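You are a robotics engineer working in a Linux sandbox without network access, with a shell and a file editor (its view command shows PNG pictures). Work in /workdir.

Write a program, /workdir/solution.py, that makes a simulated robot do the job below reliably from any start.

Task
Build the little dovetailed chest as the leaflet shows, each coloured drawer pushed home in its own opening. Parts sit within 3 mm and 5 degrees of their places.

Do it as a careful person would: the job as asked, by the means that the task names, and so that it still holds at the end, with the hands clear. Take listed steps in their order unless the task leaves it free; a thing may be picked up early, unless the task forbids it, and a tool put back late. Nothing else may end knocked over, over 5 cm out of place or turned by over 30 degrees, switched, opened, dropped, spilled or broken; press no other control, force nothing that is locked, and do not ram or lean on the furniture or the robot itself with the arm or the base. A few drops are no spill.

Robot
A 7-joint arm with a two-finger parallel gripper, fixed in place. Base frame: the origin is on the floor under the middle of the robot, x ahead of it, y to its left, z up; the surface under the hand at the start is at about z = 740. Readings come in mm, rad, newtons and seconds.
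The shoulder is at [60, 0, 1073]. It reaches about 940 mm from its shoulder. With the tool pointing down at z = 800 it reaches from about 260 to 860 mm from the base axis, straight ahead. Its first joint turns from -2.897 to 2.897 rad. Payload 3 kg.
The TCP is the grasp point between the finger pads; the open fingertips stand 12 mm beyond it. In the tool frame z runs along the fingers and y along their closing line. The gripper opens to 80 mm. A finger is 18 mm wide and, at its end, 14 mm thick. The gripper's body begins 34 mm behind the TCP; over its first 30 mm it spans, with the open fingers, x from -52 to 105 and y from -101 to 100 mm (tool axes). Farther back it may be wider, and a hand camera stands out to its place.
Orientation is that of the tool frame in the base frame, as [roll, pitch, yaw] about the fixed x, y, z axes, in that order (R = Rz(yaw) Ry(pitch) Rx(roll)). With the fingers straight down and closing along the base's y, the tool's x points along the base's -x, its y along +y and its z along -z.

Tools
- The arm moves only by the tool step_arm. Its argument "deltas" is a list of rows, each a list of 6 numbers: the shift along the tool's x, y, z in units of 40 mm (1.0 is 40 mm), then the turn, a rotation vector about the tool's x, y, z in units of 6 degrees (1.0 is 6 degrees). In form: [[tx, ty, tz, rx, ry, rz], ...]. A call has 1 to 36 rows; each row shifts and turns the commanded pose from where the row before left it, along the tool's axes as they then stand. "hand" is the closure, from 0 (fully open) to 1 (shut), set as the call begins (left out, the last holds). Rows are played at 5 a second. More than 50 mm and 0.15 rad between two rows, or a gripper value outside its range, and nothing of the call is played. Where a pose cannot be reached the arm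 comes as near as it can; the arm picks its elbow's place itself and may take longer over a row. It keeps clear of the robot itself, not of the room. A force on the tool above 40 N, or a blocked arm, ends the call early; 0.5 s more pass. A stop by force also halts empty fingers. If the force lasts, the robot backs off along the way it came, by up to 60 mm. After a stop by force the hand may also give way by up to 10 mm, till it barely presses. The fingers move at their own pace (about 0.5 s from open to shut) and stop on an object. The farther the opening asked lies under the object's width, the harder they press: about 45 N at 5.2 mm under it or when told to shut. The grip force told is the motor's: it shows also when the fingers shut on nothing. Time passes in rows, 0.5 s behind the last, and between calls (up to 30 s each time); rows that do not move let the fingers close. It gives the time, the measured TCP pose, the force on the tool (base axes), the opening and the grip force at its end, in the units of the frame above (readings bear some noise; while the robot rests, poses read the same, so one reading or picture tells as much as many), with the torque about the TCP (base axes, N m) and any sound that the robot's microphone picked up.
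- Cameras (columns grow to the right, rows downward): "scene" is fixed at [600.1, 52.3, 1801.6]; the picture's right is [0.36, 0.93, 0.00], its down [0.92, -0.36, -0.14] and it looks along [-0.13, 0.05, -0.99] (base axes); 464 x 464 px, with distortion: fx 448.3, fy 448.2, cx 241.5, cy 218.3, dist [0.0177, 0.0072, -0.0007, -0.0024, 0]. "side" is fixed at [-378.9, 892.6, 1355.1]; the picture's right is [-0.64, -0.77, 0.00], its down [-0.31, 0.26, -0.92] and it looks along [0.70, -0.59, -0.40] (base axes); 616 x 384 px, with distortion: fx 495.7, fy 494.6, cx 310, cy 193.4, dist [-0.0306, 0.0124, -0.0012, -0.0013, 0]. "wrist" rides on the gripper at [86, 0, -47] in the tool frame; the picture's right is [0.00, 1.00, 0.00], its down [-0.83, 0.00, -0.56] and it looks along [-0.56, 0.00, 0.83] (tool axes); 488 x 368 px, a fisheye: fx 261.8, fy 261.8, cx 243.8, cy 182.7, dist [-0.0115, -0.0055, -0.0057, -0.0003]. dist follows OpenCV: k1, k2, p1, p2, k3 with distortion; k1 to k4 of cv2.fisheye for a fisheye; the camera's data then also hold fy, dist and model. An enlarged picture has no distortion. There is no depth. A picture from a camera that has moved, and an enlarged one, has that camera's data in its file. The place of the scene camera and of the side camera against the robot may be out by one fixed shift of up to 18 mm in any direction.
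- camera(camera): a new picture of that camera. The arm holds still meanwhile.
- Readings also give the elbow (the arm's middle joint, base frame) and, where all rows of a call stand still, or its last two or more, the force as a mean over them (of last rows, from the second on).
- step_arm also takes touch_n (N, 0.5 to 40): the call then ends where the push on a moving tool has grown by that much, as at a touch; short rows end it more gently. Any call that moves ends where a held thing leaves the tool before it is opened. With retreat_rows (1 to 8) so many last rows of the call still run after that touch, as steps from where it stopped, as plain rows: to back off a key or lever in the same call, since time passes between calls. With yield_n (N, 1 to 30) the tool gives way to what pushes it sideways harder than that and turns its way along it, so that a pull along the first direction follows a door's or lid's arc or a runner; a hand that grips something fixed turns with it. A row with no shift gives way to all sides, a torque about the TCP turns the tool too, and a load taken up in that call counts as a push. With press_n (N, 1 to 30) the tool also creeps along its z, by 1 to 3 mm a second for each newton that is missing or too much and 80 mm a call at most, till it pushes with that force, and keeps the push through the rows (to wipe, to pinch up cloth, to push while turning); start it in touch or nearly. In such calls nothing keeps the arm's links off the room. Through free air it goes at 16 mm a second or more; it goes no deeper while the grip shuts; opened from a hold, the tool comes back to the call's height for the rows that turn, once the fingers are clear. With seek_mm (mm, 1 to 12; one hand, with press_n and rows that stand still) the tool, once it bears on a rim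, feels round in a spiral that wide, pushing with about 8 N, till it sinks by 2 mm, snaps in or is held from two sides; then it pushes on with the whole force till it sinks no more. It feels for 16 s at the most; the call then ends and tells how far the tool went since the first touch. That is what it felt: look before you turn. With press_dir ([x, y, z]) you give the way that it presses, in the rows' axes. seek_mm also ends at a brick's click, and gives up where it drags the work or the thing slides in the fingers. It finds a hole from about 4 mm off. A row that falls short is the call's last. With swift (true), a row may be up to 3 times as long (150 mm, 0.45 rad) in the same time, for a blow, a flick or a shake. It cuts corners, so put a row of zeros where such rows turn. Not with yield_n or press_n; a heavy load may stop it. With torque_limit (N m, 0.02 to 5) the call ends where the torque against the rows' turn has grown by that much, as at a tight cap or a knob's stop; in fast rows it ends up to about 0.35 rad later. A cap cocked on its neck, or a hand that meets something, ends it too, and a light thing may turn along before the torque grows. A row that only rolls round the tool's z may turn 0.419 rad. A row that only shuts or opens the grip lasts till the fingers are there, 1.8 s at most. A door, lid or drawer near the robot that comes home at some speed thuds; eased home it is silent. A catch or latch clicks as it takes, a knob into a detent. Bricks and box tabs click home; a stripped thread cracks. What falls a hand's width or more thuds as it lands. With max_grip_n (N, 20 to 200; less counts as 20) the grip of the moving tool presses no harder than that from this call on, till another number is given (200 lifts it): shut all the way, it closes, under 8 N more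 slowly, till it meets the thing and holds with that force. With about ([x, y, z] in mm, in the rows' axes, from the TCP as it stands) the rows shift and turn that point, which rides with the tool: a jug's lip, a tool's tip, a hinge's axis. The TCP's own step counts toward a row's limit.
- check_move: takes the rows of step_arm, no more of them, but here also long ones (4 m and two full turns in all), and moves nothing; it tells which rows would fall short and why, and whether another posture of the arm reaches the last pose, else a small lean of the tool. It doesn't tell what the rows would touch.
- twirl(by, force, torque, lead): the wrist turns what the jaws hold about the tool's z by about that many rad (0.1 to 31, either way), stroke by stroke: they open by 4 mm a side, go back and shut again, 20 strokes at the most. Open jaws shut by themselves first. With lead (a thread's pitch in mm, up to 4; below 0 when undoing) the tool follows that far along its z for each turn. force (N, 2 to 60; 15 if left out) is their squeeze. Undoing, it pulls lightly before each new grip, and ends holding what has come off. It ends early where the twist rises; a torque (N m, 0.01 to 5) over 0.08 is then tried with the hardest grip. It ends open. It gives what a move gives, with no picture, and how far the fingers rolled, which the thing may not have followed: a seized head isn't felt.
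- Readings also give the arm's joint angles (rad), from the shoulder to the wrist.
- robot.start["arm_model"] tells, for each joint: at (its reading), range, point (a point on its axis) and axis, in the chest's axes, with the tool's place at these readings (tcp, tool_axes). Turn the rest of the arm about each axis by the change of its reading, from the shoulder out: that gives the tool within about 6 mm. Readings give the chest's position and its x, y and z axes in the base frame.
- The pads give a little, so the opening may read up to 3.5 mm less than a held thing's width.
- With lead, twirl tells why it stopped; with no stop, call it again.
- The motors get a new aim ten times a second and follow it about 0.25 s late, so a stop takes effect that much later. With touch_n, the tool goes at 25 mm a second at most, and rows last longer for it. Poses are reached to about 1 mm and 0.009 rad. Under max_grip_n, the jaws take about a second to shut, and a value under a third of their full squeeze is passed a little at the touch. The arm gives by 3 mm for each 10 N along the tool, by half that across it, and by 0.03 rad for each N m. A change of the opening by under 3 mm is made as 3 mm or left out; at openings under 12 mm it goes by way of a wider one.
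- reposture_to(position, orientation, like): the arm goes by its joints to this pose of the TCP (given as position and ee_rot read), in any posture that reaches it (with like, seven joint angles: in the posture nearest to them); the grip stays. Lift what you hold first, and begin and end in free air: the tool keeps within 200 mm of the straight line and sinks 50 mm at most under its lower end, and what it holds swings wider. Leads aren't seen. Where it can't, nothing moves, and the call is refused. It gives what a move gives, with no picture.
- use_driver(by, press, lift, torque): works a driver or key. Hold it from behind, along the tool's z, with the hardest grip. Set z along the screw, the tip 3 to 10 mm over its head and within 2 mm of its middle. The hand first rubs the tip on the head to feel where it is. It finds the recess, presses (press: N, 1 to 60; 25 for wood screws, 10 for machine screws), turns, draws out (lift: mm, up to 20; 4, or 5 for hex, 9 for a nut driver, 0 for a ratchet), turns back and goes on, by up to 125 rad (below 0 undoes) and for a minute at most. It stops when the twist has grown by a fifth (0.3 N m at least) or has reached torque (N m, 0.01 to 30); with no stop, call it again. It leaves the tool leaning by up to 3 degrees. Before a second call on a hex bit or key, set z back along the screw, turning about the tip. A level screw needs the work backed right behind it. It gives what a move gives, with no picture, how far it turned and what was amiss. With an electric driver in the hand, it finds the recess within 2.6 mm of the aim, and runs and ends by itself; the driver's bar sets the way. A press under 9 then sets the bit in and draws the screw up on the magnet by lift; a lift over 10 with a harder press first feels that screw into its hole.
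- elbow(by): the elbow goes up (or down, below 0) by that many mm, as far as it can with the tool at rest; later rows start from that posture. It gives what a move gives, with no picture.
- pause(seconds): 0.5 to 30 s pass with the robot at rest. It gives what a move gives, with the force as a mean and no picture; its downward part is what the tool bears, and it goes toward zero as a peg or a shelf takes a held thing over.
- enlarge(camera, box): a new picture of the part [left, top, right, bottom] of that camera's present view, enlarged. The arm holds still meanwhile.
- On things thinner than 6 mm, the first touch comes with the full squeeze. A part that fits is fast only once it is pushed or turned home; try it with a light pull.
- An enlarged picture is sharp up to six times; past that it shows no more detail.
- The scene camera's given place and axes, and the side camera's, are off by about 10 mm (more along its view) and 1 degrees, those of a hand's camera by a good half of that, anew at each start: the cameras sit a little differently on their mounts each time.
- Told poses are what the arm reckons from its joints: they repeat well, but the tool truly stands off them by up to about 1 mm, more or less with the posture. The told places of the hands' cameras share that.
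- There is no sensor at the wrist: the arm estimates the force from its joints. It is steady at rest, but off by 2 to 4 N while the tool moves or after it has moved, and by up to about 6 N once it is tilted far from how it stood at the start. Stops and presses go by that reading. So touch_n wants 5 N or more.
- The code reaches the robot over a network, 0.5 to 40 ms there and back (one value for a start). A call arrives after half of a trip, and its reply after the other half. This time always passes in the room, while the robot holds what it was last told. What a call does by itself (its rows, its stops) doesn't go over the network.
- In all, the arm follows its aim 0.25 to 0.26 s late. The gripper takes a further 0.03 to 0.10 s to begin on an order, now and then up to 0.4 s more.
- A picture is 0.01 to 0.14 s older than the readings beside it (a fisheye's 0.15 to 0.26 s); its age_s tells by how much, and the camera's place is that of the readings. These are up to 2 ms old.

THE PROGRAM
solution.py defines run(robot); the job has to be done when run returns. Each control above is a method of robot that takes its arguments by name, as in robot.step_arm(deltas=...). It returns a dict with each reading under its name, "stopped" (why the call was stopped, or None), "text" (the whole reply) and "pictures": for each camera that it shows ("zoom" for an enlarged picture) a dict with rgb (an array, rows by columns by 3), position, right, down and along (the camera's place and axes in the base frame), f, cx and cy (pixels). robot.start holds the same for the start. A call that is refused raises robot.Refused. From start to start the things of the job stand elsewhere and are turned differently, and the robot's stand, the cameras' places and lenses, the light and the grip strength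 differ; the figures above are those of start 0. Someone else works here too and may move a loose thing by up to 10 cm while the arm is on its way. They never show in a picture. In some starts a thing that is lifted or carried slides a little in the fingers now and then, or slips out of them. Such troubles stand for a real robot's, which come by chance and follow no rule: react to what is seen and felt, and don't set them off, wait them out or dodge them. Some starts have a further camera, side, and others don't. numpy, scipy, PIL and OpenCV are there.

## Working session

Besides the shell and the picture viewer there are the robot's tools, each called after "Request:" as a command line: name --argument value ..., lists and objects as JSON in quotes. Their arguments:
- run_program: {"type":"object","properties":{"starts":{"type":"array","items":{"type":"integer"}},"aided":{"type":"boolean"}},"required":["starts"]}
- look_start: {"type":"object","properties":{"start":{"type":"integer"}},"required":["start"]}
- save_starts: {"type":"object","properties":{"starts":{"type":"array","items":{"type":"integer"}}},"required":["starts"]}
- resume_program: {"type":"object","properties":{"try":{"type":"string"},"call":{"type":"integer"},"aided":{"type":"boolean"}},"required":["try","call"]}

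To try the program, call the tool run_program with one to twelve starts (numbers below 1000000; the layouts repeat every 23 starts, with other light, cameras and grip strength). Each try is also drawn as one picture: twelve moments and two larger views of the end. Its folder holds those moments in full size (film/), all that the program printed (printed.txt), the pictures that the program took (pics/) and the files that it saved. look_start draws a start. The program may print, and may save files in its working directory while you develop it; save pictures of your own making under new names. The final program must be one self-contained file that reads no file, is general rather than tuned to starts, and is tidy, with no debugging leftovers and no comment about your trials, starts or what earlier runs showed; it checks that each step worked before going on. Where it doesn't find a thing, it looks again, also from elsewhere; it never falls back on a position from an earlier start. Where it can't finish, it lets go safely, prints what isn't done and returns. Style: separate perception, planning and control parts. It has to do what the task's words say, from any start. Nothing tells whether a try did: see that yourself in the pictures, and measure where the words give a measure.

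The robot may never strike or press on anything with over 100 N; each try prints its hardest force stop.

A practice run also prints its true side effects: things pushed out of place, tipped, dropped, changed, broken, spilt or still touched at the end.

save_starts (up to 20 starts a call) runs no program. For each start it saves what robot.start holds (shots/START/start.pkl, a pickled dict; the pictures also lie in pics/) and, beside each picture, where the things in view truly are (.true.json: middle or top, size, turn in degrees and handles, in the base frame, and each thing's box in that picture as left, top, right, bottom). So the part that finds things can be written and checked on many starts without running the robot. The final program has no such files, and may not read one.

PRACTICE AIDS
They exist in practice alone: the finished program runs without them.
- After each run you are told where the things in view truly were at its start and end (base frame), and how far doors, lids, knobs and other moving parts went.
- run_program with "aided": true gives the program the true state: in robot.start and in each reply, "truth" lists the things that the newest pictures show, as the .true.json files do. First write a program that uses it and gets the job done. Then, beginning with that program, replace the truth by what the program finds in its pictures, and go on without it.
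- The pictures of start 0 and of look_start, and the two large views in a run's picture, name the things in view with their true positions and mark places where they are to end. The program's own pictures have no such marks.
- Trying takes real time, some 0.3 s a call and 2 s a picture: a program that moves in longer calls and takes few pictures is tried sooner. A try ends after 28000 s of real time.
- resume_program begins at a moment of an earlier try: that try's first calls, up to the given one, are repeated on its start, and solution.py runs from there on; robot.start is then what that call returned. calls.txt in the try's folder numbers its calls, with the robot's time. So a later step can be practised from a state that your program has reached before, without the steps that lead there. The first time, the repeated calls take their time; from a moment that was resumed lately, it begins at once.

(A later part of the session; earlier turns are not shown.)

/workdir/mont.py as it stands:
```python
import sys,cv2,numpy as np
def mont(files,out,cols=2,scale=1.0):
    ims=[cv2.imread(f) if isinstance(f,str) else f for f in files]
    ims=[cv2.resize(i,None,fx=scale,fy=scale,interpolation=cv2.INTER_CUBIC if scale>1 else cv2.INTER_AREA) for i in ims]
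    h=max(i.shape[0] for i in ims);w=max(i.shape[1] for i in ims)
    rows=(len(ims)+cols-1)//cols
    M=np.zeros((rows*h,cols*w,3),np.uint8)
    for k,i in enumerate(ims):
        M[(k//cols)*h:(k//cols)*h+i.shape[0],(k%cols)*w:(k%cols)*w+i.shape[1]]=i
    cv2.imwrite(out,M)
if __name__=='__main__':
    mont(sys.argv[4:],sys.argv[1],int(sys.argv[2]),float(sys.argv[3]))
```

Request:
run_program --starts '[0,1,2,3,4,5,6,7,8,9,10,11]' --aided true

```text
start 0: the program ran to its end; ended at 9 s after 8 calls; force stops 0; side effects: none; picture: runs/012_start0/film.png
truly, at the start (base frame, mm): chest base middle [590.0, 64.0, 753.0], turned 150.0 degrees; chest side middle [592.0, 469.0, 803.0], turned 76.0 degrees; chest side middle [576.0, 407.0, 803.0], turned -104.0 degrees; chest back panel middle [491.0, 444.0, 791.0], turned -104.0 degrees; chest divider middle [376.0, 349.0, 772.0], turned -104.0 degrees; chest shelf middle [386.0, 478.0, 772.0], turned 25.0 degrees; chest top middle [564.0, 293.0, 768.0], turned -90.0 degrees; red brad drawer middle [617.0, -244.0, 769.0], turned 167.0 degrees; yellow brad drawer middle [449.0, -117.0, 769.0], turned 22.0 degrees; blue brad drawer middle [463.0, -297.0, 766.0], turned -112.0 degrees; green brad drawer middle [601.0, -120.0, 769.0], turned -175.0 degrees; drawer board middle [499.0, -184.0, 745.0], turned -100.0 degrees; carcase board middle [482.0, 400.0, 751.0], turned -104.0 degrees; chest leaflet middle [827.0, 134.0, 873.0], turned -88.0 degrees
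truly, at the end (base frame, mm): chest base middle [590.0, 64.0, 753.0], turned 150.0 degrees; chest side middle [592.0, 469.0, 803.0], turned 76.0 degrees; chest side middle [576.0, 407.0, 803.0], turned -104.0 degrees; chest back panel middle [491.0, 444.0, 791.0], turned -104.0 degrees; chest divider middle [376.0, 349.0, 772.0], turned -104.0 degrees; chest shelf middle [386.0, 478.0, 772.0], turned 25.0 degrees; chest top middle [564.0, 293.0, 768.0], turned -90.0 degrees; red brad drawer middle [617.0, -244.0, 769.0], turned 167.0 degrees; yellow brad drawer middle [449.0, -117.0, 769.0], turned 22.0 degrees; blue brad drawer middle [463.0, -297.0, 766.0], turned -112.0 degrees; green brad drawer middle [601.0, -120.0, 769.0], turned -175.0 degrees; drawer board middle [499.0, -184.0, 745.0], turned -100.0 degrees

start 1: the program ran to its end; ended at 8 s after 8 calls; force stops 0; side effects: none; picture: runs/012_start1/film.png
truly, at the start (base frame, mm): chest base middle [524.0, 181.0, 753.0], turned -25.0 degrees; chest side middle [608.0, 521.0, 803.0], turned 84.0 degrees; chest side middle [601.0, 457.0, 803.0], turned -96.0 degrees; chest back panel middle [511.0, 482.0, 791.0], turned -96.0 degrees; chest divider middle [412.0, 371.0, 772.0], turned -96.0 degrees; chest shelf middle [424.0, 579.0, 771.0], turned -40.0 degrees; chest top middle [562.0, 363.0, 768.0], turned -6.0 degrees; red brad drawer middle [635.0, -110.0, 769.0], turned -101.0 degrees; yellow brad drawer middle [391.0, 13.0, 769.0], turned -173.0 degrees; blue brad drawer middle [393.0, -103.0, 769.0], turned -45.0 degrees; green brad drawer middle [630.0, 3.0, 769.0], turned 50.0 degrees; drawer board middle [505.0, -51.0, 745.0], turned -89.0 degrees; carcase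 board middle [509.0, 437.0, 751.0], turned -96.0 degrees
truly, at the end (base frame, mm): chest base middle [524.0, 181.0, 753.0], turned -25.0 degrees; chest side middle [608.0, 521.0, 803.0], turned 84.0 degrees; chest side middle [601.0, 457.0, 803.0], turned -96.0 degrees; chest back panel middle [511.0, 482.0, 791.0], turned -96.0 degrees; chest divider middle [412.0, 371.0, 772.0], turned -96.0 degrees; chest shelf middle [424.0, 579.0, 771.0], turned -40.0 degrees; chest top middle [562.0, 363.0, 768.0], turned -6.0 degrees; red brad drawer middle [635.0, -110.0, 769.0], turned -101.0 degrees; yellow brad drawer middle [391.0, 13.0, 769.0], turned -173.0 degrees; blue brad drawer middle [393.0, -103.0, 769.0], turned -45.0 degrees; green brad drawer middle [630.0, 3.0, 769.0], turned 50.0 degrees; carcase board middle [509.0, 437.0, 751.0], turned -96.0 degrees

start 2: the program ran to its end; ended at 8 s after 8 calls; force stops 0; side effects: none; picture: runs/012_start2/film.png
truly, at the start (base frame, mm): chest base middle [271.0, 528.0, 753.0], turned -109.0 degrees; chest side middle [53.0, 853.0, 803.0], turned 139.0 degrees; chest side middle [101.0, 811.0, 803.0], turned -41.0 degrees; chest back panel middle [29.0, 751.0, 791.0], turned -41.0 degrees; chest divider middle [62.0, 606.0, 772.0], turned -41.0 degrees; chest shelf middle [-96.0, 736.0, 772.0], turned 1.0 degrees; chest top middle [195.0, 768.0, 768.0], turned 51.0 degrees; red brad drawer middle [586.0, 364.0, 769.0], turned -60.0 degrees; yellow brad drawer middle [331.0, 256.0, 765.0], turned -11.0 degrees; blue brad drawer middle [396.0, 189.0, 765.0], turned -56.0 degrees; green brad drawer middle [411.0, 460.0, 766.0], turned -122.0 degrees; drawer board middle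 [462.0, 344.0, 745.0], turned -45.0 degrees
truly, at the end (base frame, mm): chest base middle [271.0, 528.0, 753.0], turned -109.0 degrees; chest side middle [53.0, 853.0, 803.0], turned 139.0 degrees; chest side middle [101.0, 811.0, 803.0], turned -41.0 degrees; chest back panel middle [29.0, 751.0, 791.0], turned -41.0 degrees; chest divider middle [62.0, 606.0, 772.0], turned -41.0 degrees; chest shelf middle [-96.0, 736.0, 772.0], turned 1.0 degrees; chest top middle [195.0, 768.0, 768.0], turned 51.0 degrees; red brad drawer middle [586.0, 364.0, 769.0], turned -60.0 degrees; yellow brad drawer middle [331.0, 256.0, 765.0], turned -11.0 degrees; blue brad drawer middle [396.0, 189.0, 765.0], turned -56.0 degrees; green brad drawer middle [411.0, 460.0, 766.0], turned -122.0 degrees

start 3: the program ran to its end; ended at 8 s after 8 calls; force stops 0; side effects: none; picture: runs/012_start3/film.png
truly, at the start (base frame, mm): chest base middle [333.0, 447.0, 753.0], turned 150.0 degrees; chest side middle [112.0, 749.0, 803.0], turned 139.0 degrees; chest side middle [160.0, 707.0, 803.0], turned -41.0 degrees; chest back panel middle [89.0, 647.0, 791.0], turned -41.0 degrees; chest divider middle [123.0, 502.0, 772.0], turned -41.0 degrees; chest shelf middle [-7.0, 576.0, 772.0], turned 179.0 degrees; chest top middle [253.0, 650.0, 768.0], turned 165.0 degrees; red brad drawer middle [643.0, 279.0, 769.0], turned 72.0 degrees; yellow brad drawer middle [440.0, 243.0, 769.0], turned -128.0 degrees; blue brad drawer middle [467.0, 112.0, 769.0], turned -49.0 degrees; green brad drawer middle [484.0, 354.0, 769.0], turned -160.0 degrees; drawer board middle [514.0, 248.0, 745.0], turned -48.0 degrees
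truly, at the end (base frame, mm): chest base middle [333.0, 447.0, 753.0], turned 150.0 degrees; chest side middle [112.0, 749.0, 803.0], turned 139.0 degrees; chest side middle [160.0, 707.0, 803.0], turned -41.0 degrees; chest back panel middle [89.0, 647.0, 791.0], turned -41.0 degrees; chest divider middle [123.0, 502.0, 772.0], turned -41.0 degrees; chest shelf middle [-7.0, 576.0, 772.0], turned 179.0 degrees; chest top middle [253.0, 650.0, 768.0], turned 165.0 degrees; red brad drawer middle [643.0, 279.0, 769.0], turned 72.0 degrees; yellow brad drawer middle [440.0, 243.0, 769.0], turned -128.0 degrees; blue brad drawer middle [467.0, 112.0, 769.0], turned -49.0 degrees; green brad drawer middle [484.0, 354.0, 769.0], turned -160.0 degrees; carcase board middle [124.0, 620.0, 751.0], turned -41.0 degrees

start 4: the program ran to its end; ended at 11 s after 8 calls; force stops 0; side effects: none; picture: runs/012_start4/film.png
truly, at the start (base frame, mm): chest base middle [291.0, 436.0, 753.0], turned 39.0 degrees; chest side middle [56.0, 795.0, 803.0], turned 141.0 degrees; chest side middle [106.0, 754.0, 803.0], turned -39.0 degrees; chest back panel middle [36.0, 693.0, 791.0], turned -39.0 degrees; chest divider middle [73.0, 548.0, 772.0], turned -39.0 degrees; chest shelf middle [-61.0, 633.0, 772.0], turned -90.0 degrees; chest top middle [219.0, 692.0, 768.0], turned -145.0 degrees; red brad drawer middle [599.0, 282.0, 766.0], turned -172.0 degrees; yellow brad drawer middle [360.0, 268.0, 769.0], turned 104.0 degrees; blue brad drawer middle [506.0, 161.0, 769.0], turned -25.0 degrees; green brad drawer middle [465.0, 409.0, 769.0], turned -157.0 degrees; carcase board middle [72.0, 666.0, 751.0], turned -39.0 degrees
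truly, at the end (base frame, mm): chest base middle [291.0, 436.0, 753.0], turned 39.0 degrees; chest side middle [56.0, 795.0, 803.0], turned 141.0 degrees; chest side middle [106.0, 754.0, 803.0], turned -39.0 degrees; chest back panel middle [36.0, 693.0, 791.0], turned -39.0 degrees; chest divider middle [73.0, 548.0, 772.0], turned -39.0 degrees; chest shelf middle [-61.0, 633.0, 772.0], turned -90.0 degrees; chest top middle [219.0, 692.0, 768.0], turned -145.0 degrees; red brad drawer middle [599.0, 282.0, 766.0], turned -172.0 degrees; yellow brad drawer middle [360.0, 268.0, 769.0], turned 104.0 degrees; blue brad drawer middle [506.0, 161.0, 769.0], turned -25.0 degrees; green brad drawer middle [465.0, 409.0, 769.0], turned -157.0 degrees; drawer board middle [470.0, 292.0, 745.0], turned -25.0 degrees

start 5: the program ran to its end; ended at 10 s after 8 calls; force stops 0; side effects: none; picture: runs/012_start5/film.png
truly, at the start (base frame, mm): chest base middle [417.0, 553.0, 753.0], turned -48.0 degrees; chest side middle [216.0, 840.0, 803.0], turned 118.0 degrees; chest side middle [246.0, 783.0, 803.0], turned -62.0 degrees; chest back panel middle [158.0, 753.0, 791.0], turned -62.0 degrees; chest divider middle [138.0, 606.0, 772.0], turned -62.0 degrees; chest shelf middle [81.0, 711.0, 772.0], turned -62.0 degrees; chest top middle [266.0, 683.0, 768.0], turned 28.0 degrees; red brad drawer middle [623.0, 345.0, 769.0], turned -164.0 degrees; yellow brad drawer middle [381.0, 282.0, 766.0], turned -153.0 degrees; blue brad drawer middle [515.0, 167.0, 767.0], turned -69.0 degrees; green brad drawer middle [510.0, 442.0, 769.0], turned -18.0 degrees; carcase board middle [181.0, 714.0, 751.0], turned -62.0 degrees
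truly, at the end (base frame, mm): chest base middle [417.0, 553.0, 753.0], turned -48.0 degrees; chest side middle [216.0, 840.0, 803.0], turned 118.0 degrees; chest side middle [246.0, 783.0, 803.0], turned -62.0 degrees; chest back panel middle [158.0, 753.0, 791.0], turned -62.0 degrees; chest divider middle [138.0, 606.0, 772.0], turned -62.0 degrees; chest shelf middle [81.0, 711.0, 772.0], turned -62.0 degrees; chest top middle [266.0, 683.0, 768.0], turned 28.0 degrees; red brad drawer middle [623.0, 345.0, 769.0], turned -164.0 degrees; yellow brad drawer middle [381.0, 282.0, 766.0], turned -153.0 degrees; blue brad drawer middle [515.0, 167.0, 767.0], turned -69.0 degrees; green brad drawer middle [510.0, 442.0, 769.0], turned -18.0 degrees; drawer board middle [532.0, 344.0, 745.0], turned -45.0 degrees

start 6: the program ran to its end; ended at 8 s after 8 calls; force stops 0; side effects: none; picture: runs/012_start6/film.png
truly, at the start (base frame, mm): chest base middle [650.0, 104.0, 753.0], turned -12.0 degrees; chest side middle [620.0, 536.0, 803.0], turned 95.0 degrees; chest side middle [625.0, 473.0, 803.0], turned -85.0 degrees; chest back panel middle [533.0, 480.0, 791.0], turned -85.0 degrees; chest divider middle [455.0, 353.0, 772.0], turned -85.0 degrees; chest shelf middle [421.0, 491.0, 772.0], turned -94.0 degrees; chest top middle [655.0, 365.0, 768.0], turned -72.0 degrees; red brad drawer middle [659.0, -177.0, 769.0], turned -141.0 degrees; yellow brad drawer middle [398.0, -85.0, 769.0], turned 154.0 degrees; blue brad drawer middle [436.0, -206.0, 769.0], turned -92.0 degrees; green brad drawer middle [590.0, -46.0, 769.0], turned -137.0 degrees; drawer board middle [522.0, -122.0, 745.0], turned -82.0 degrees; chest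 leaflet middle [860.0, 81.0, 873.0], turned -92.0 degrees
truly, at the end (base frame, mm): chest base middle [650.0, 104.0, 753.0], turned -12.0 degrees; chest side middle [620.0, 536.0, 803.0], turned 95.0 degrees; chest side middle [625.0, 473.0, 803.0], turned -85.0 degrees; chest back panel middle [533.0, 480.0, 791.0], turned -85.0 degrees; chest divider middle [455.0, 353.0, 772.0], turned -85.0 degrees; chest shelf middle [421.0, 491.0, 772.0], turned -94.0 degrees; chest top middle [655.0, 365.0, 768.0], turned -72.0 degrees; red brad drawer middle [659.0, -177.0, 769.0], turned -141.0 degrees; yellow brad drawer middle [398.0, -85.0, 769.0], turned 154.0 degrees; blue brad drawer middle [436.0, -206.0, 769.0], turned -92.0 degrees; green brad drawer middle [590.0, -46.0, 769.0], turned -137.0 degrees; carcase board middle [538.0, 435.0, 751.0], turned -85.0 degrees

start 7: the program ran to its end; ended at 8 s after 8 calls; force stops 0; side effects: none; picture: runs/012_start7/film.png
truly, at the start (base frame, mm): chest base middle [639.0, 140.0, 753.0], turned -104.0 degrees; chest side middle [627.0, 508.0, 803.0], turned 92.0 degrees; chest side middle [630.0, 444.0, 803.0], turned -88.0 degrees; chest back panel middle [537.0, 455.0, 791.0], turned -88.0 degrees; chest divider middle [454.0, 332.0, 772.0], turned -88.0 degrees; chest shelf middle [425.0, 519.0, 772.0], turned 95.0 degrees; chest top middle [603.0, 345.0, 768.0], turned 2.0 degrees; red brad drawer middle [604.0, -240.0, 769.0], turned -80.0 degrees; yellow brad drawer middle [457.0, -73.0, 769.0], turned 168.0 degrees; blue brad drawer middle [460.0, -219.0, 769.0], turned -137.0 degrees; green brad drawer middle [649.0, -129.0, 769.0], turned -41.0 degrees; drawer board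 middle [541.0, -146.0, 745.0], turned -106.0 degrees
truly, at the end (base frame, mm): chest base middle [639.0, 140.0, 753.0], turned -104.0 degrees; chest side middle [627.0, 508.0, 803.0], turned 92.0 degrees; chest side middle [630.0, 444.0, 803.0], turned -88.0 degrees; chest back panel middle [537.0, 455.0, 791.0], turned -88.0 degrees; chest divider middle [454.0, 332.0, 772.0], turned -88.0 degrees; chest shelf middle [425.0, 519.0, 772.0], turned 95.0 degrees; chest top middle [603.0, 345.0, 768.0], turned 2.0 degrees; red brad drawer middle [604.0, -240.0, 769.0], turned -80.0 degrees; yellow brad drawer middle [457.0, -73.0, 769.0], turned 168.0 degrees; blue brad drawer middle [460.0, -219.0, 769.0], turned -137.0 degrees; green brad drawer middle [649.0, -129.0, 769.0], turned -41.0 degrees; carcase board middle [541.0, 410.0, 751.0], turned -88.0 degrees

start 8: the program ran to its end; ended at 10 s after 8 calls; force stops 0; side effects: none; picture: runs/012_start8/film.png
truly, at the start (base frame, mm): chest base middle [412.0, 536.0, 753.0], turned 118.0 degrees; chest side middle [133.0, 777.0, 803.0], turned 141.0 degrees; chest side middle [183.0, 737.0, 803.0], turned -39.0 degrees; chest back panel middle [114.0, 674.0, 791.0], turned -39.0 degrees; chest divider middle [152.0, 531.0, 772.0], turned -39.0 degrees; chest shelf middle [36.0, 614.0, 772.0], turned 90.0 degrees; chest top middle [241.0, 652.0, 768.0], turned 51.0 degrees; red brad drawer middle [656.0, 263.0, 769.0], turned -48.0 degrees; yellow brad drawer middle [428.0, 240.0, 769.0], turned 4.0 degrees; blue brad drawer middle [573.0, 179.0, 768.0], turned 6.0 degrees; green brad drawer middle [545.0, 422.0, 769.0], turned -145.0 degrees; carcase board middle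 [150.0, 648.0, 751.0], turned -39.0 degrees
truly, at the end (base frame, mm): chest base middle [412.0, 536.0, 753.0], turned 118.0 degrees; chest side middle [133.0, 777.0, 803.0], turned 141.0 degrees; chest side middle [183.0, 737.0, 803.0], turned -39.0 degrees; chest back panel middle [114.0, 674.0, 791.0], turned -39.0 degrees; chest divider middle [152.0, 531.0, 772.0], turned -39.0 degrees; chest shelf middle [36.0, 614.0, 772.0], turned 90.0 degrees; chest top middle [241.0, 652.0, 768.0], turned 51.0 degrees; red brad drawer middle [656.0, 263.0, 769.0], turned -48.0 degrees; yellow brad drawer middle [428.0, 240.0, 769.0], turned 4.0 degrees; blue brad drawer middle [573.0, 179.0, 768.0], turned 6.0 degrees; green brad drawer middle [545.0, 422.0, 769.0], turned -145.0 degrees; drawer board middle [547.0, 306.0, 745.0], turned -48.0 degrees

start 9: the program ran to its end; ended at 8 s after 8 calls; force stops 0; side effects: none; picture: runs/012_start9/film.png
truly, at the start (base frame, mm): chest base middle [375.0, 512.0, 753.0], turned 74.0 degrees; chest side middle [222.0, 833.0, 803.0], turned 122.0 degrees; chest side middle [257.0, 778.0, 803.0], turned -58.0 degrees; chest back panel middle [171.0, 742.0, 791.0], turned -58.0 degrees; chest divider middle [161.0, 593.0, 772.0], turned -58.0 degrees; chest shelf middle [96.0, 695.0, 772.0], turned -58.0 degrees; chest top middle [330.0, 688.0, 768.0], turned 46.0 degrees; red brad drawer middle [702.0, 350.0, 769.0], turned -80.0 degrees; yellow brad drawer middle [466.0, 297.0, 769.0], turned 174.0 degrees; blue brad drawer middle [560.0, 162.0, 769.0], turned 136.0 degrees; green brad drawer middle [618.0, 463.0, 766.0], turned 135.0 degrees; drawer board middle [589.0, 291.0, 745.0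], turned -42.0 degrees
truly, at the end (base frame, mm): chest base middle [375.0, 512.0, 753.0], turned 74.0 degrees; chest side middle [222.0, 833.0, 803.0], turned 122.0 degrees; chest side middle [257.0, 778.0, 803.0], turned -58.0 degrees; chest back panel middle [171.0, 742.0, 791.0], turned -58.0 degrees; chest divider middle [161.0, 593.0, 772.0], turned -58.0 degrees; chest shelf middle [96.0, 695.0, 772.0], turned -58.0 degrees; chest top middle [330.0, 688.0, 768.0], turned 46.0 degrees; red brad drawer middle [702.0, 350.0, 769.0], turned -80.0 degrees; yellow brad drawer middle [466.0, 297.0, 769.0], turned 174.0 degrees; blue brad drawer middle [560.0, 162.0, 769.0], turned 136.0 degrees; green brad drawer middle [618.0, 463.0, 766.0], turned 135.0 degrees; carcase board middle [197.0, 705.0, 751.0], turned -58.0 degrees

start 10: the program ran to its end; ended at 9 s after 8 calls; force stops 0; side effects: none; picture: runs/012_start10/film.png
truly, at the start (base frame, mm): chest base middle [590.0, -219.0, 753.0], turned -27.0 degrees; chest side middle [866.0, 52.0, 803.0], turned 40.0 degrees; chest side middle [817.0, 11.0, 803.0], turned -140.0 degrees; chest back panel middle [769.0, 90.0, 791.0], turned -140.0 degrees; chest divider middle [620.0, 79.0, 772.0], turned -140.0 degrees; chest shelf middle [748.0, 219.0, 772.0], turned 24.0 degrees; chest top middle [746.0, -93.0, 768.0], turned 119.0 degrees; red brad drawer middle [367.0, -451.0, 769.0], turned 172.0 degrees; yellow brad drawer middle [264.0, -193.0, 766.0], turned 126.0 degrees; blue brad drawer middle [210.0, -360.0, 766.0], turned 14.0 degrees; green brad drawer middle [428.0, -330.0, 769.0], turned -135.0 degrees
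truly, at the end (base frame, mm): chest base middle [590.0, -219.0, 753.0], turned -27.0 degrees; chest side middle [866.0, 52.0, 803.0], turned 40.0 degrees; chest side middle [817.0, 11.0, 803.0], turned -140.0 degrees; chest back panel middle [769.0, 90.0, 791.0], turned -140.0 degrees; chest divider middle [620.0, 79.0, 772.0], turned -140.0 degrees; chest shelf middle [748.0, 219.0, 772.0], turned 24.0 degrees; chest top middle [746.0, -93.0, 768.0], turned 119.0 degrees; red brad drawer middle [367.0, -451.0, 769.0], turned 172.0 degrees; yellow brad drawer middle [264.0, -193.0, 766.0], turned 126.0 degrees; blue brad drawer middle [210.0, -360.0, 766.0], turned 14.0 degrees; green brad drawer middle [428.0, -330.0, 769.0], turned -135.0 degrees; drawer board middle [344.0, -320.0, 745.0], turned -135.0 degrees

start 11: the program ran to its end; ended at 8 s after 8 calls; force stops 0; side effects: none; picture: runs/012_start11/film.png
truly, at the start (base frame, mm): chest base middle [371.0, 499.0, 753.0], turned -119.0 degrees; chest side middle [167.0, 830.0, 803.0], turned 127.0 degrees; chest side middle [206.0, 779.0, 803.0], turned -53.0 degrees; chest back panel middle [123.0, 736.0, 791.0], turned -53.0 degrees; chest divider middle [125.0, 587.0, 772.0], turned -53.0 degrees; chest shelf middle [22.0, 721.0, 772.0], turned -100.0 degrees; chest top middle [289.0, 719.0, 768.0], turned 52.0 degrees; red brad drawer middle [609.0, 320.0, 769.0], turned -45.0 degrees; yellow brad drawer middle [429.0, 285.0, 769.0], turned -132.0 degrees; blue brad drawer middle [555.0, 209.0, 769.0], turned 146.0 degrees; green brad drawer middle [560.0, 419.0, 769.0], turned -109.0 degrees; drawer board middle [525.0, 311.0, 745.0], turned -45.0 degrees
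truly, at the end (base frame, mm): chest base middle [371.0, 499.0, 753.0], turned -119.0 degrees; chest side middle [167.0, 830.0, 803.0], turned 127.0 degrees; chest side middle [206.0, 779.0, 803.0], turned -53.0 degrees; chest back panel middle [123.0, 736.0, 791.0], turned -53.0 degrees; chest divider middle [125.0, 587.0, 772.0], turned -53.0 degrees; chest shelf middle [22.0, 721.0, 772.0], turned -100.0 degrees; chest top middle [289.0, 719.0, 768.0], turned 52.0 degrees; red brad drawer middle [609.0, 320.0, 769.0], turned -45.0 degrees; yellow brad drawer middle [429.0, 285.0, 769.0], turned -132.0 degrees; blue brad drawer middle [555.0, 209.0, 769.0], turned 146.0 degrees; green brad drawer middle [560.0, 419.0, 769.0], turned -109.0 degrees; carcase board middle [152.0, 701.0, 751.0], turned -53.0 degrees
```

Request:
run_program --starts '[12,13,14,15,16,17,19,21]' --aided true

```text
start 12: the program ran to its end; ended at 9 s after 8 calls; force stops 0; side effects: none; picture: runs/013_start12/film.png
truly, at the start (base frame, mm): chest base middle [422.0, 607.0, 753.0], turned -96.0 degrees; chest side middle [171.0, 849.0, 803.0], turned 138.0 degrees; chest side middle [219.0, 806.0, 803.0], turned -42.0 degrees; chest back panel middle [147.0, 748.0, 791.0], turned -42.0 degrees; chest divider middle [178.0, 602.0, 772.0], turned -42.0 degrees; chest shelf middle [67.0, 661.0, 772.0], turned -45.0 degrees; chest top middle [272.0, 719.0, 768.0], turned 48.0 degrees; red brad drawer middle [667.0, 374.0, 769.0], turned -10.0 degrees; yellow brad drawer middle [477.0, 308.0, 769.0], turned 163.0 degrees; blue brad drawer middle [612.0, 257.0, 769.0], turned -69.0 degrees; green brad drawer middle [569.0, 516.0, 767.0], turned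 31.0 degrees; drawer board middle [546.0, 355.0, 745.0], turned -33.0 degrees
truly, at the end (base frame, mm): chest base middle [422.0, 607.0, 753.0], turned -96.0 degrees; chest side middle [171.0, 849.0, 803.0], turned 138.0 degrees; chest side middle [219.0, 806.0, 803.0], turned -42.0 degrees; chest back panel middle [147.0, 748.0, 791.0], turned -42.0 degrees; chest divider middle [178.0, 602.0, 772.0], turned -42.0 degrees; chest shelf middle [67.0, 661.0, 772.0], turned -45.0 degrees; chest top middle [272.0, 719.0, 768.0], turned 48.0 degrees; red brad drawer middle [667.0, 374.0, 769.0], turned -10.0 degrees; yellow brad drawer middle [477.0, 308.0, 769.0], turned 163.0 degrees; blue brad drawer middle [612.0, 257.0, 769.0], turned -69.0 degrees; green brad drawer middle [569.0, 516.0, 767.0], turned 31.0 degrees; carcase board middle [182.0, 719.0, 751.0], turned -42.0 degrees

start 13: the program ran to its end; ended at 8 s after 8 calls; force stops 0; side effects: none; picture: runs/013_start13/film.png
truly, at the start (base frame, mm): chest base middle [374.0, 571.0, 753.0], turned -69.0 degrees; chest side middle [108.0, 846.0, 803.0], turned 134.0 degrees; chest side middle [153.0, 800.0, 803.0], turned -46.0 degrees; chest back panel middle [76.0, 747.0, 791.0], turned -46.0 degrees; chest divider middle [97.0, 599.0, 772.0], turned -46.0 degrees; chest shelf middle [-9.0, 693.0, 772.0], turned -45.0 degrees; chest top middle [200.0, 709.0, 768.0], turned 44.0 degrees; red brad drawer middle [578.0, 307.0, 769.0], turned 68.0 degrees; yellow brad drawer middle [406.0, 345.0, 769.0], turned -80.0 degrees; blue brad drawer middle [487.0, 214.0, 769.0], turned -152.0 degrees; green brad drawer middle [522.0, 484.0, 769.0], turned 62.0 degrees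; drawer board middle [520.0, 340.0, 745.0], turned -33.0 degrees
truly, at the end (base frame, mm): chest base middle [374.0, 571.0, 753.0], turned -69.0 degrees; chest side middle [108.0, 846.0, 803.0], turned 134.0 degrees; chest side middle [153.0, 800.0, 803.0], turned -46.0 degrees; chest back panel middle [76.0, 747.0, 791.0], turned -46.0 degrees; chest divider middle [97.0, 599.0, 772.0], turned -46.0 degrees; chest shelf middle [-9.0, 693.0, 772.0], turned -45.0 degrees; chest top middle [200.0, 709.0, 768.0], turned 44.0 degrees; red brad drawer middle [578.0, 307.0, 769.0], turned 68.0 degrees; yellow brad drawer middle [406.0, 345.0, 769.0], turned -80.0 degrees; blue brad drawer middle [487.0, 214.0, 769.0], turned -152.0 degrees; green brad drawer middle [522.0, 484.0, 769.0], turned 62.0 degrees; carcase board middle [109.0, 716.0, 751.0], turned -46.0 degrees

start 14: the program ran to its end; ended at 10 s after 8 calls; force stops 0; side effects: none; picture: runs/013_start14/film.png
truly, at the start (base frame, mm): chest base middle [568.0, 257.0, 753.0], turned 17.0 degrees; chest side middle [588.0, 605.0, 803.0], turned 72.0 degrees; chest side middle [568.0, 544.0, 803.0], turned -108.0 degrees; chest back panel middle [486.0, 587.0, 791.0], turned -108.0 degrees; chest divider middle [364.0, 501.0, 772.0], turned -108.0 degrees; chest shelf middle [409.0, 682.0, 772.0], turned -44.0 degrees; chest top middle [509.0, 460.0, 768.0], turned -18.0 degrees; red brad drawer middle [527.0, -26.0, 769.0], turned -86.0 degrees; yellow brad drawer middle [364.0, 108.0, 769.0], turned 163.0 degrees; blue brad drawer middle [318.0, -52.0, 767.0], turned 167.0 degrees; green brad drawer middle [552.0, 93.0, 769.0], turned -74.0 degrees; carcase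 board middle [473.0, 544.0, 751.0], turned -108.0 degrees; chest leaflet middle [804.0, 323.0, 873.0], turned -87.0 degrees; drawer board middle [458.0, 21.0, 745.0], turned -86.0 degrees
truly, at the end (base frame, mm): chest base middle [568.0, 257.0, 753.0], turned 17.0 degrees; chest side middle [588.0, 605.0, 803.0], turned 72.0 degrees; chest side middle [568.0, 544.0, 803.0], turned -108.0 degrees; chest back panel middle [486.0, 587.0, 791.0], turned -108.0 degrees; chest divider middle [364.0, 501.0, 772.0], turned -108.0 degrees; chest shelf middle [409.0, 682.0, 772.0], turned -44.0 degrees; chest top middle [509.0, 460.0, 768.0], turned -18.0 degrees; red brad drawer middle [527.0, -26.0, 769.0], turned -86.0 degrees; yellow brad drawer middle [364.0, 108.0, 769.0], turned 163.0 degrees; blue brad drawer middle [318.0, -52.0, 767.0], turned 167.0 degrees; green brad drawer middle [552.0, 93.0, 769.0], turned -74.0 degrees; drawer board middle [458.0, 21.0, 745.0], turned -86.0 degrees

start 15: the program ran to its end; ended at 8 s after 8 calls; force stops 0; side effects: none; picture: runs/013_start15/film.png
truly, at the start (base frame, mm): chest base middle [485.0, 222.0, 753.0], turned -170.0 degrees; chest side middle [546.0, 580.0, 803.0], turned 103.0 degrees; chest side middle [560.0, 518.0, 803.0], turned -77.0 degrees; chest back panel middle [467.0, 512.0, 791.0], turned -77.0 degrees; chest divider middle [408.0, 376.0, 772.0], turned -77.0 degrees; chest shelf middle [382.0, 492.0, 772.0], turned -77.0 degrees; chest top middle [553.0, 416.0, 768.0], turned 13.0 degrees; red brad drawer middle [571.0, -181.0, 769.0], turned 163.0 degrees; yellow brad drawer middle [438.0, 22.0, 769.0], turned 3.0 degrees; blue brad drawer middle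 [383.0, -123.0, 769.0], turned -162.0 degrees; green brad drawer middle [601.0, -51.0, 769.0], turned 151.0 degrees; drawer board middle [461.0, -88.0, 745.0], turned -106.0 degrees
truly, at the end (base frame, mm): chest base middle [485.0, 222.0, 753.0], turned -170.0 degrees; chest side middle [546.0, 580.0, 803.0], turned 103.0 degrees; chest side middle [560.0, 518.0, 803.0], turned -77.0 degrees; chest back panel middle [467.0, 512.0, 791.0], turned -77.0 degrees; chest divider middle [408.0, 376.0, 772.0], turned -77.0 degrees; chest shelf middle [382.0, 492.0, 772.0], turned -77.0 degrees; chest top middle [553.0, 416.0, 768.0], turned 13.0 degrees; red brad drawer middle [571.0, -181.0, 769.0], turned 163.0 degrees; yellow brad drawer middle [438.0, 22.0, 769.0], turned 3.0 degrees; blue brad drawer middle [383.0, -123.0, 769.0], turned -162.0 degrees; green brad drawer middle [601.0, -51.0, 769.0], turned 151.0 degrees; carcase board middle [479.0, 469.0, 751.0], turned -77.0 degrees

start 16: the program ran to its end; ended at 8 s after 8 calls; force stops 0; side effects: none; picture: runs/013_start16/film.png
truly, at the start (base frame, mm): chest base middle [710.0, 96.0, 753.0], turned 51.0 degrees; chest side middle [710.0, 491.0, 803.0], turned 90.0 degrees; chest side middle [710.0, 427.0, 803.0], turned -90.0 degrees; chest back panel middle [618.0, 442.0, 791.0], turned -90.0 degrees; chest divider middle [530.0, 322.0, 772.0], turned -90.0 degrees; chest shelf middle [517.0, 535.0, 771.0], turned 38.0 degrees; chest top middle [743.0, 299.0, 768.0], turned 56.0 degrees; red brad drawer middle [722.0, -229.0, 769.0], turned 15.0 degrees; yellow brad drawer middle [472.0, -12.0, 765.0], turned -130.0 degrees; blue brad drawer middle [493.0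, -236.0, 769.0], turned 119.0 degrees; green brad drawer middle [618.0, -173.0, 769.0], turned -139.0 degrees; carcase board middle [620.0, 397.0, 751.0], turned -90.0 degrees
truly, at the end (base frame, mm): chest base middle [710.0, 96.0, 753.0], turned 51.0 degrees; chest side middle [710.0, 491.0, 803.0], turned 90.0 degrees; chest side middle [710.0, 427.0, 803.0], turned -90.0 degrees; chest back panel middle [618.0, 442.0, 791.0], turned -90.0 degrees; chest divider middle [530.0, 322.0, 772.0], turned -90.0 degrees; chest shelf middle [517.0, 535.0, 771.0], turned 38.0 degrees; chest top middle [743.0, 299.0, 768.0], turned 56.0 degrees; red brad drawer middle [722.0, -229.0, 769.0], turned 15.0 degrees; yellow brad drawer middle [472.0, -12.0, 765.0], turned -130.0 degrees; blue brad drawer middle [493.0, -236.0, 769.0], turned 119.0 degrees; green brad drawer middle [618.0, -173.0, 769.0], turned -139.0 degrees; drawer board middle [620.0, -133.0, 745.0], turned -90.0 degrees

start 17: the program ran to its end; ended at 8 s after 8 calls; force stops 0; side effects: none; picture: runs/013_start17/film.png
truly, at the start (base frame, mm): chest base middle [565.0, 307.0, 753.0], turned 53.0 degrees; chest side middle [555.0, 644.0, 803.0], turned 88.0 degrees; chest side middle [553.0, 580.0, 803.0], turned -92.0 degrees; chest back panel middle [462.0, 598.0, 791.0], turned -92.0 degrees; chest divider middle [370.0, 481.0, 772.0], turned -92.0 degrees; chest shelf middle [365.0, 645.0, 772.0], turned -20.0 degrees; chest top middle [520.0, 483.0, 768.0], turned -2.0 degrees; red brad drawer middle [558.0, 9.0, 769.0], turned -159.0 degrees; yellow brad drawer middle [447.0, 38.0, 769.0], turned -161.0 degrees; blue brad drawer middle [406.0, -86.0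, 769.0], turned 113.0 degrees; green brad drawer middle [576.0, 140.0, 766.0], turned -106.0 degrees; drawer board middle [453.0, 16.0, 745.0], turned -88.0 degrees
truly, at the end (base frame, mm): chest base middle [565.0, 307.0, 753.0], turned 53.0 degrees; chest side middle [555.0, 644.0, 803.0], turned 88.0 degrees; chest side middle [553.0, 580.0, 803.0], turned -92.0 degrees; chest back panel middle [462.0, 598.0, 791.0], turned -92.0 degrees; chest divider middle [370.0, 481.0, 772.0], turned -92.0 degrees; chest shelf middle [365.0, 645.0, 772.0], turned -20.0 degrees; chest top middle [520.0, 483.0, 768.0], turned -2.0 degrees; red brad drawer middle [558.0, 9.0, 769.0], turned -159.0 degrees; yellow brad drawer middle [447.0, 38.0, 769.0], turned -161.0 degrees; blue brad drawer middle [406.0, -86.0, 769.0], turned 113.0 degrees; green brad drawer middle [576.0, 140.0, 766.0], turned -106.0 degrees; carcase board middle [462.0, 553.0, 751.0], turned -92.0 degrees

start 19: the program ran to its end; ended at 8 s after 8 calls; force stops 0; side effects: none; picture: runs/013_start19/film.png
truly, at the start (base frame, mm): chest base middle [576.0, 62.0, 753.0], turned 174.0 degrees; chest side middle [544.0, 453.0, 803.0], turned 99.0 degrees; chest side middle [554.0, 390.0, 803.0], turned -81.0 degrees; chest back panel middle [461.0, 391.0, 791.0], turned -81.0 degrees; chest divider middle [392.0, 259.0, 772.0], turned -81.0 degrees; chest shelf middle [346.0, 469.0, 770.0], turned 8.0 degrees; chest top middle [588.0, 262.0, 768.0], turned -67.0 degrees; red brad drawer middle [603.0, -290.0, 769.0], turned -179.0 degrees; yellow brad drawer middle [329.0, -258.0, 768.0], turned 122.0 degrees; blue brad drawer middle [490.0, -244.0, 769.0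], turned -63.0 degrees; green brad drawer middle [544.0, -145.0, 769.0], turned -93.0 degrees; drawer board middle [475.0, -193.0, 745.0], turned -93.0 degrees
truly, at the end (base frame, mm): chest base middle [576.0, 62.0, 753.0], turned 174.0 degrees; chest side middle [544.0, 453.0, 803.0], turned 99.0 degrees; chest side middle [554.0, 390.0, 803.0], turned -81.0 degrees; chest back panel middle [461.0, 391.0, 791.0], turned -81.0 degrees; chest divider middle [392.0, 259.0, 772.0], turned -81.0 degrees; chest shelf middle [346.0, 469.0, 770.0], turned 8.0 degrees; chest top middle [588.0, 262.0, 768.0], turned -67.0 degrees; red brad drawer middle [603.0, -290.0, 769.0], turned -179.0 degrees; yellow brad drawer middle [329.0, -258.0, 768.0], turned 122.0 degrees; blue brad drawer middle [490.0, -244.0, 769.0], turned -63.0 degrees; green brad drawer middle [544.0, -145.0, 769.0], turned -93.0 degrees; carcase board middle [469.0, 347.0, 751.0], turned -81.0 degrees

start 21: the program ran to its end; ended at 10 s after 8 calls; force stops 0; side effects: none; picture: runs/013_start21/film.png
truly, at the start (base frame, mm): chest base middle [326.0, 575.0, 753.0], turned -141.0 degrees; chest side middle [60.0, 829.0, 803.0], turned 147.0 degrees; chest side middle [113.0, 794.0, 803.0], turned -33.0 degrees; chest back panel middle [50.0, 725.0, 791.0], turned -33.0 degrees; chest divider middle [102.0, 586.0, 772.0], turned -33.0 degrees; chest shelf middle [-21.0, 659.0, 772.0], turned -174.0 degrees; chest top middle [206.0, 708.0, 768.0], turned 139.0 degrees; red brad drawer middle [568.0, 418.0, 769.0], turned 136.0 degrees; yellow brad drawer middle [296.0, 299.0, 765.0], turned 48.0 degrees; blue brad drawer middle [466.0, 324.0, 769.0],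 turned 148.0 degrees; green brad drawer middle [441.0, 440.0, 769.0], turned 163.0 degrees
truly, at the end (base frame, mm): chest base middle [326.0, 575.0, 753.0], turned -141.0 degrees; chest side middle [60.0, 829.0, 803.0], turned 147.0 degrees; chest side middle [113.0, 794.0, 803.0], turned -33.0 degrees; chest back panel middle [50.0, 725.0, 791.0], turned -33.0 degrees; chest divider middle [102.0, 586.0, 772.0], turned -33.0 degrees; chest shelf middle [-21.0, 659.0, 772.0], turned -174.0 degrees; chest top middle [206.0, 708.0, 768.0], turned 139.0 degrees; red brad drawer middle [568.0, 418.0, 769.0], turned 136.0 degrees; yellow brad drawer middle [296.0, 299.0, 765.0], turned 48.0 degrees; blue brad drawer middle [466.0, 324.0, 769.0], turned 148.0 degrees; green brad drawer middle [441.0, 440.0, 769.0], turned 163.0 degrees; drawer board middle [472.0, 337.0, 745.0], turned -44.0 degrees
```

```bash
cd /workdir; ls runs/012_start1 runs/012_start1/pics; python3 - <<'E'
import cv2,glob,numpy as np
from mont import mont
ims=[]
for s in (1,2,3,5,7,9,10,11,12,15,17,21):
    f=sorted(glob.glob(f'runs/01[23]_start{s}/pics/*zoom.png'))[2]
    ims.append(cv2.imread(f)[::-1,::-1][100:].copy())
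mont(ims,'v/a.png',4,1.0)
E
```

```text
runs/012_start1:
calls.txt
film
film.png
pics
printed.txt
solution.py
survey.pkl

runs/012_start1/pics:
000_scene.json
000_scene.png
000_side.json
000_side.png
000_wrist.json
000_wrist.png
003_zoom.json
003_zoom.png
006_zoom.json
006_zoom.png
007_zoom.json
007_zoom.png
009_zoom.json
009_zoom.png
```

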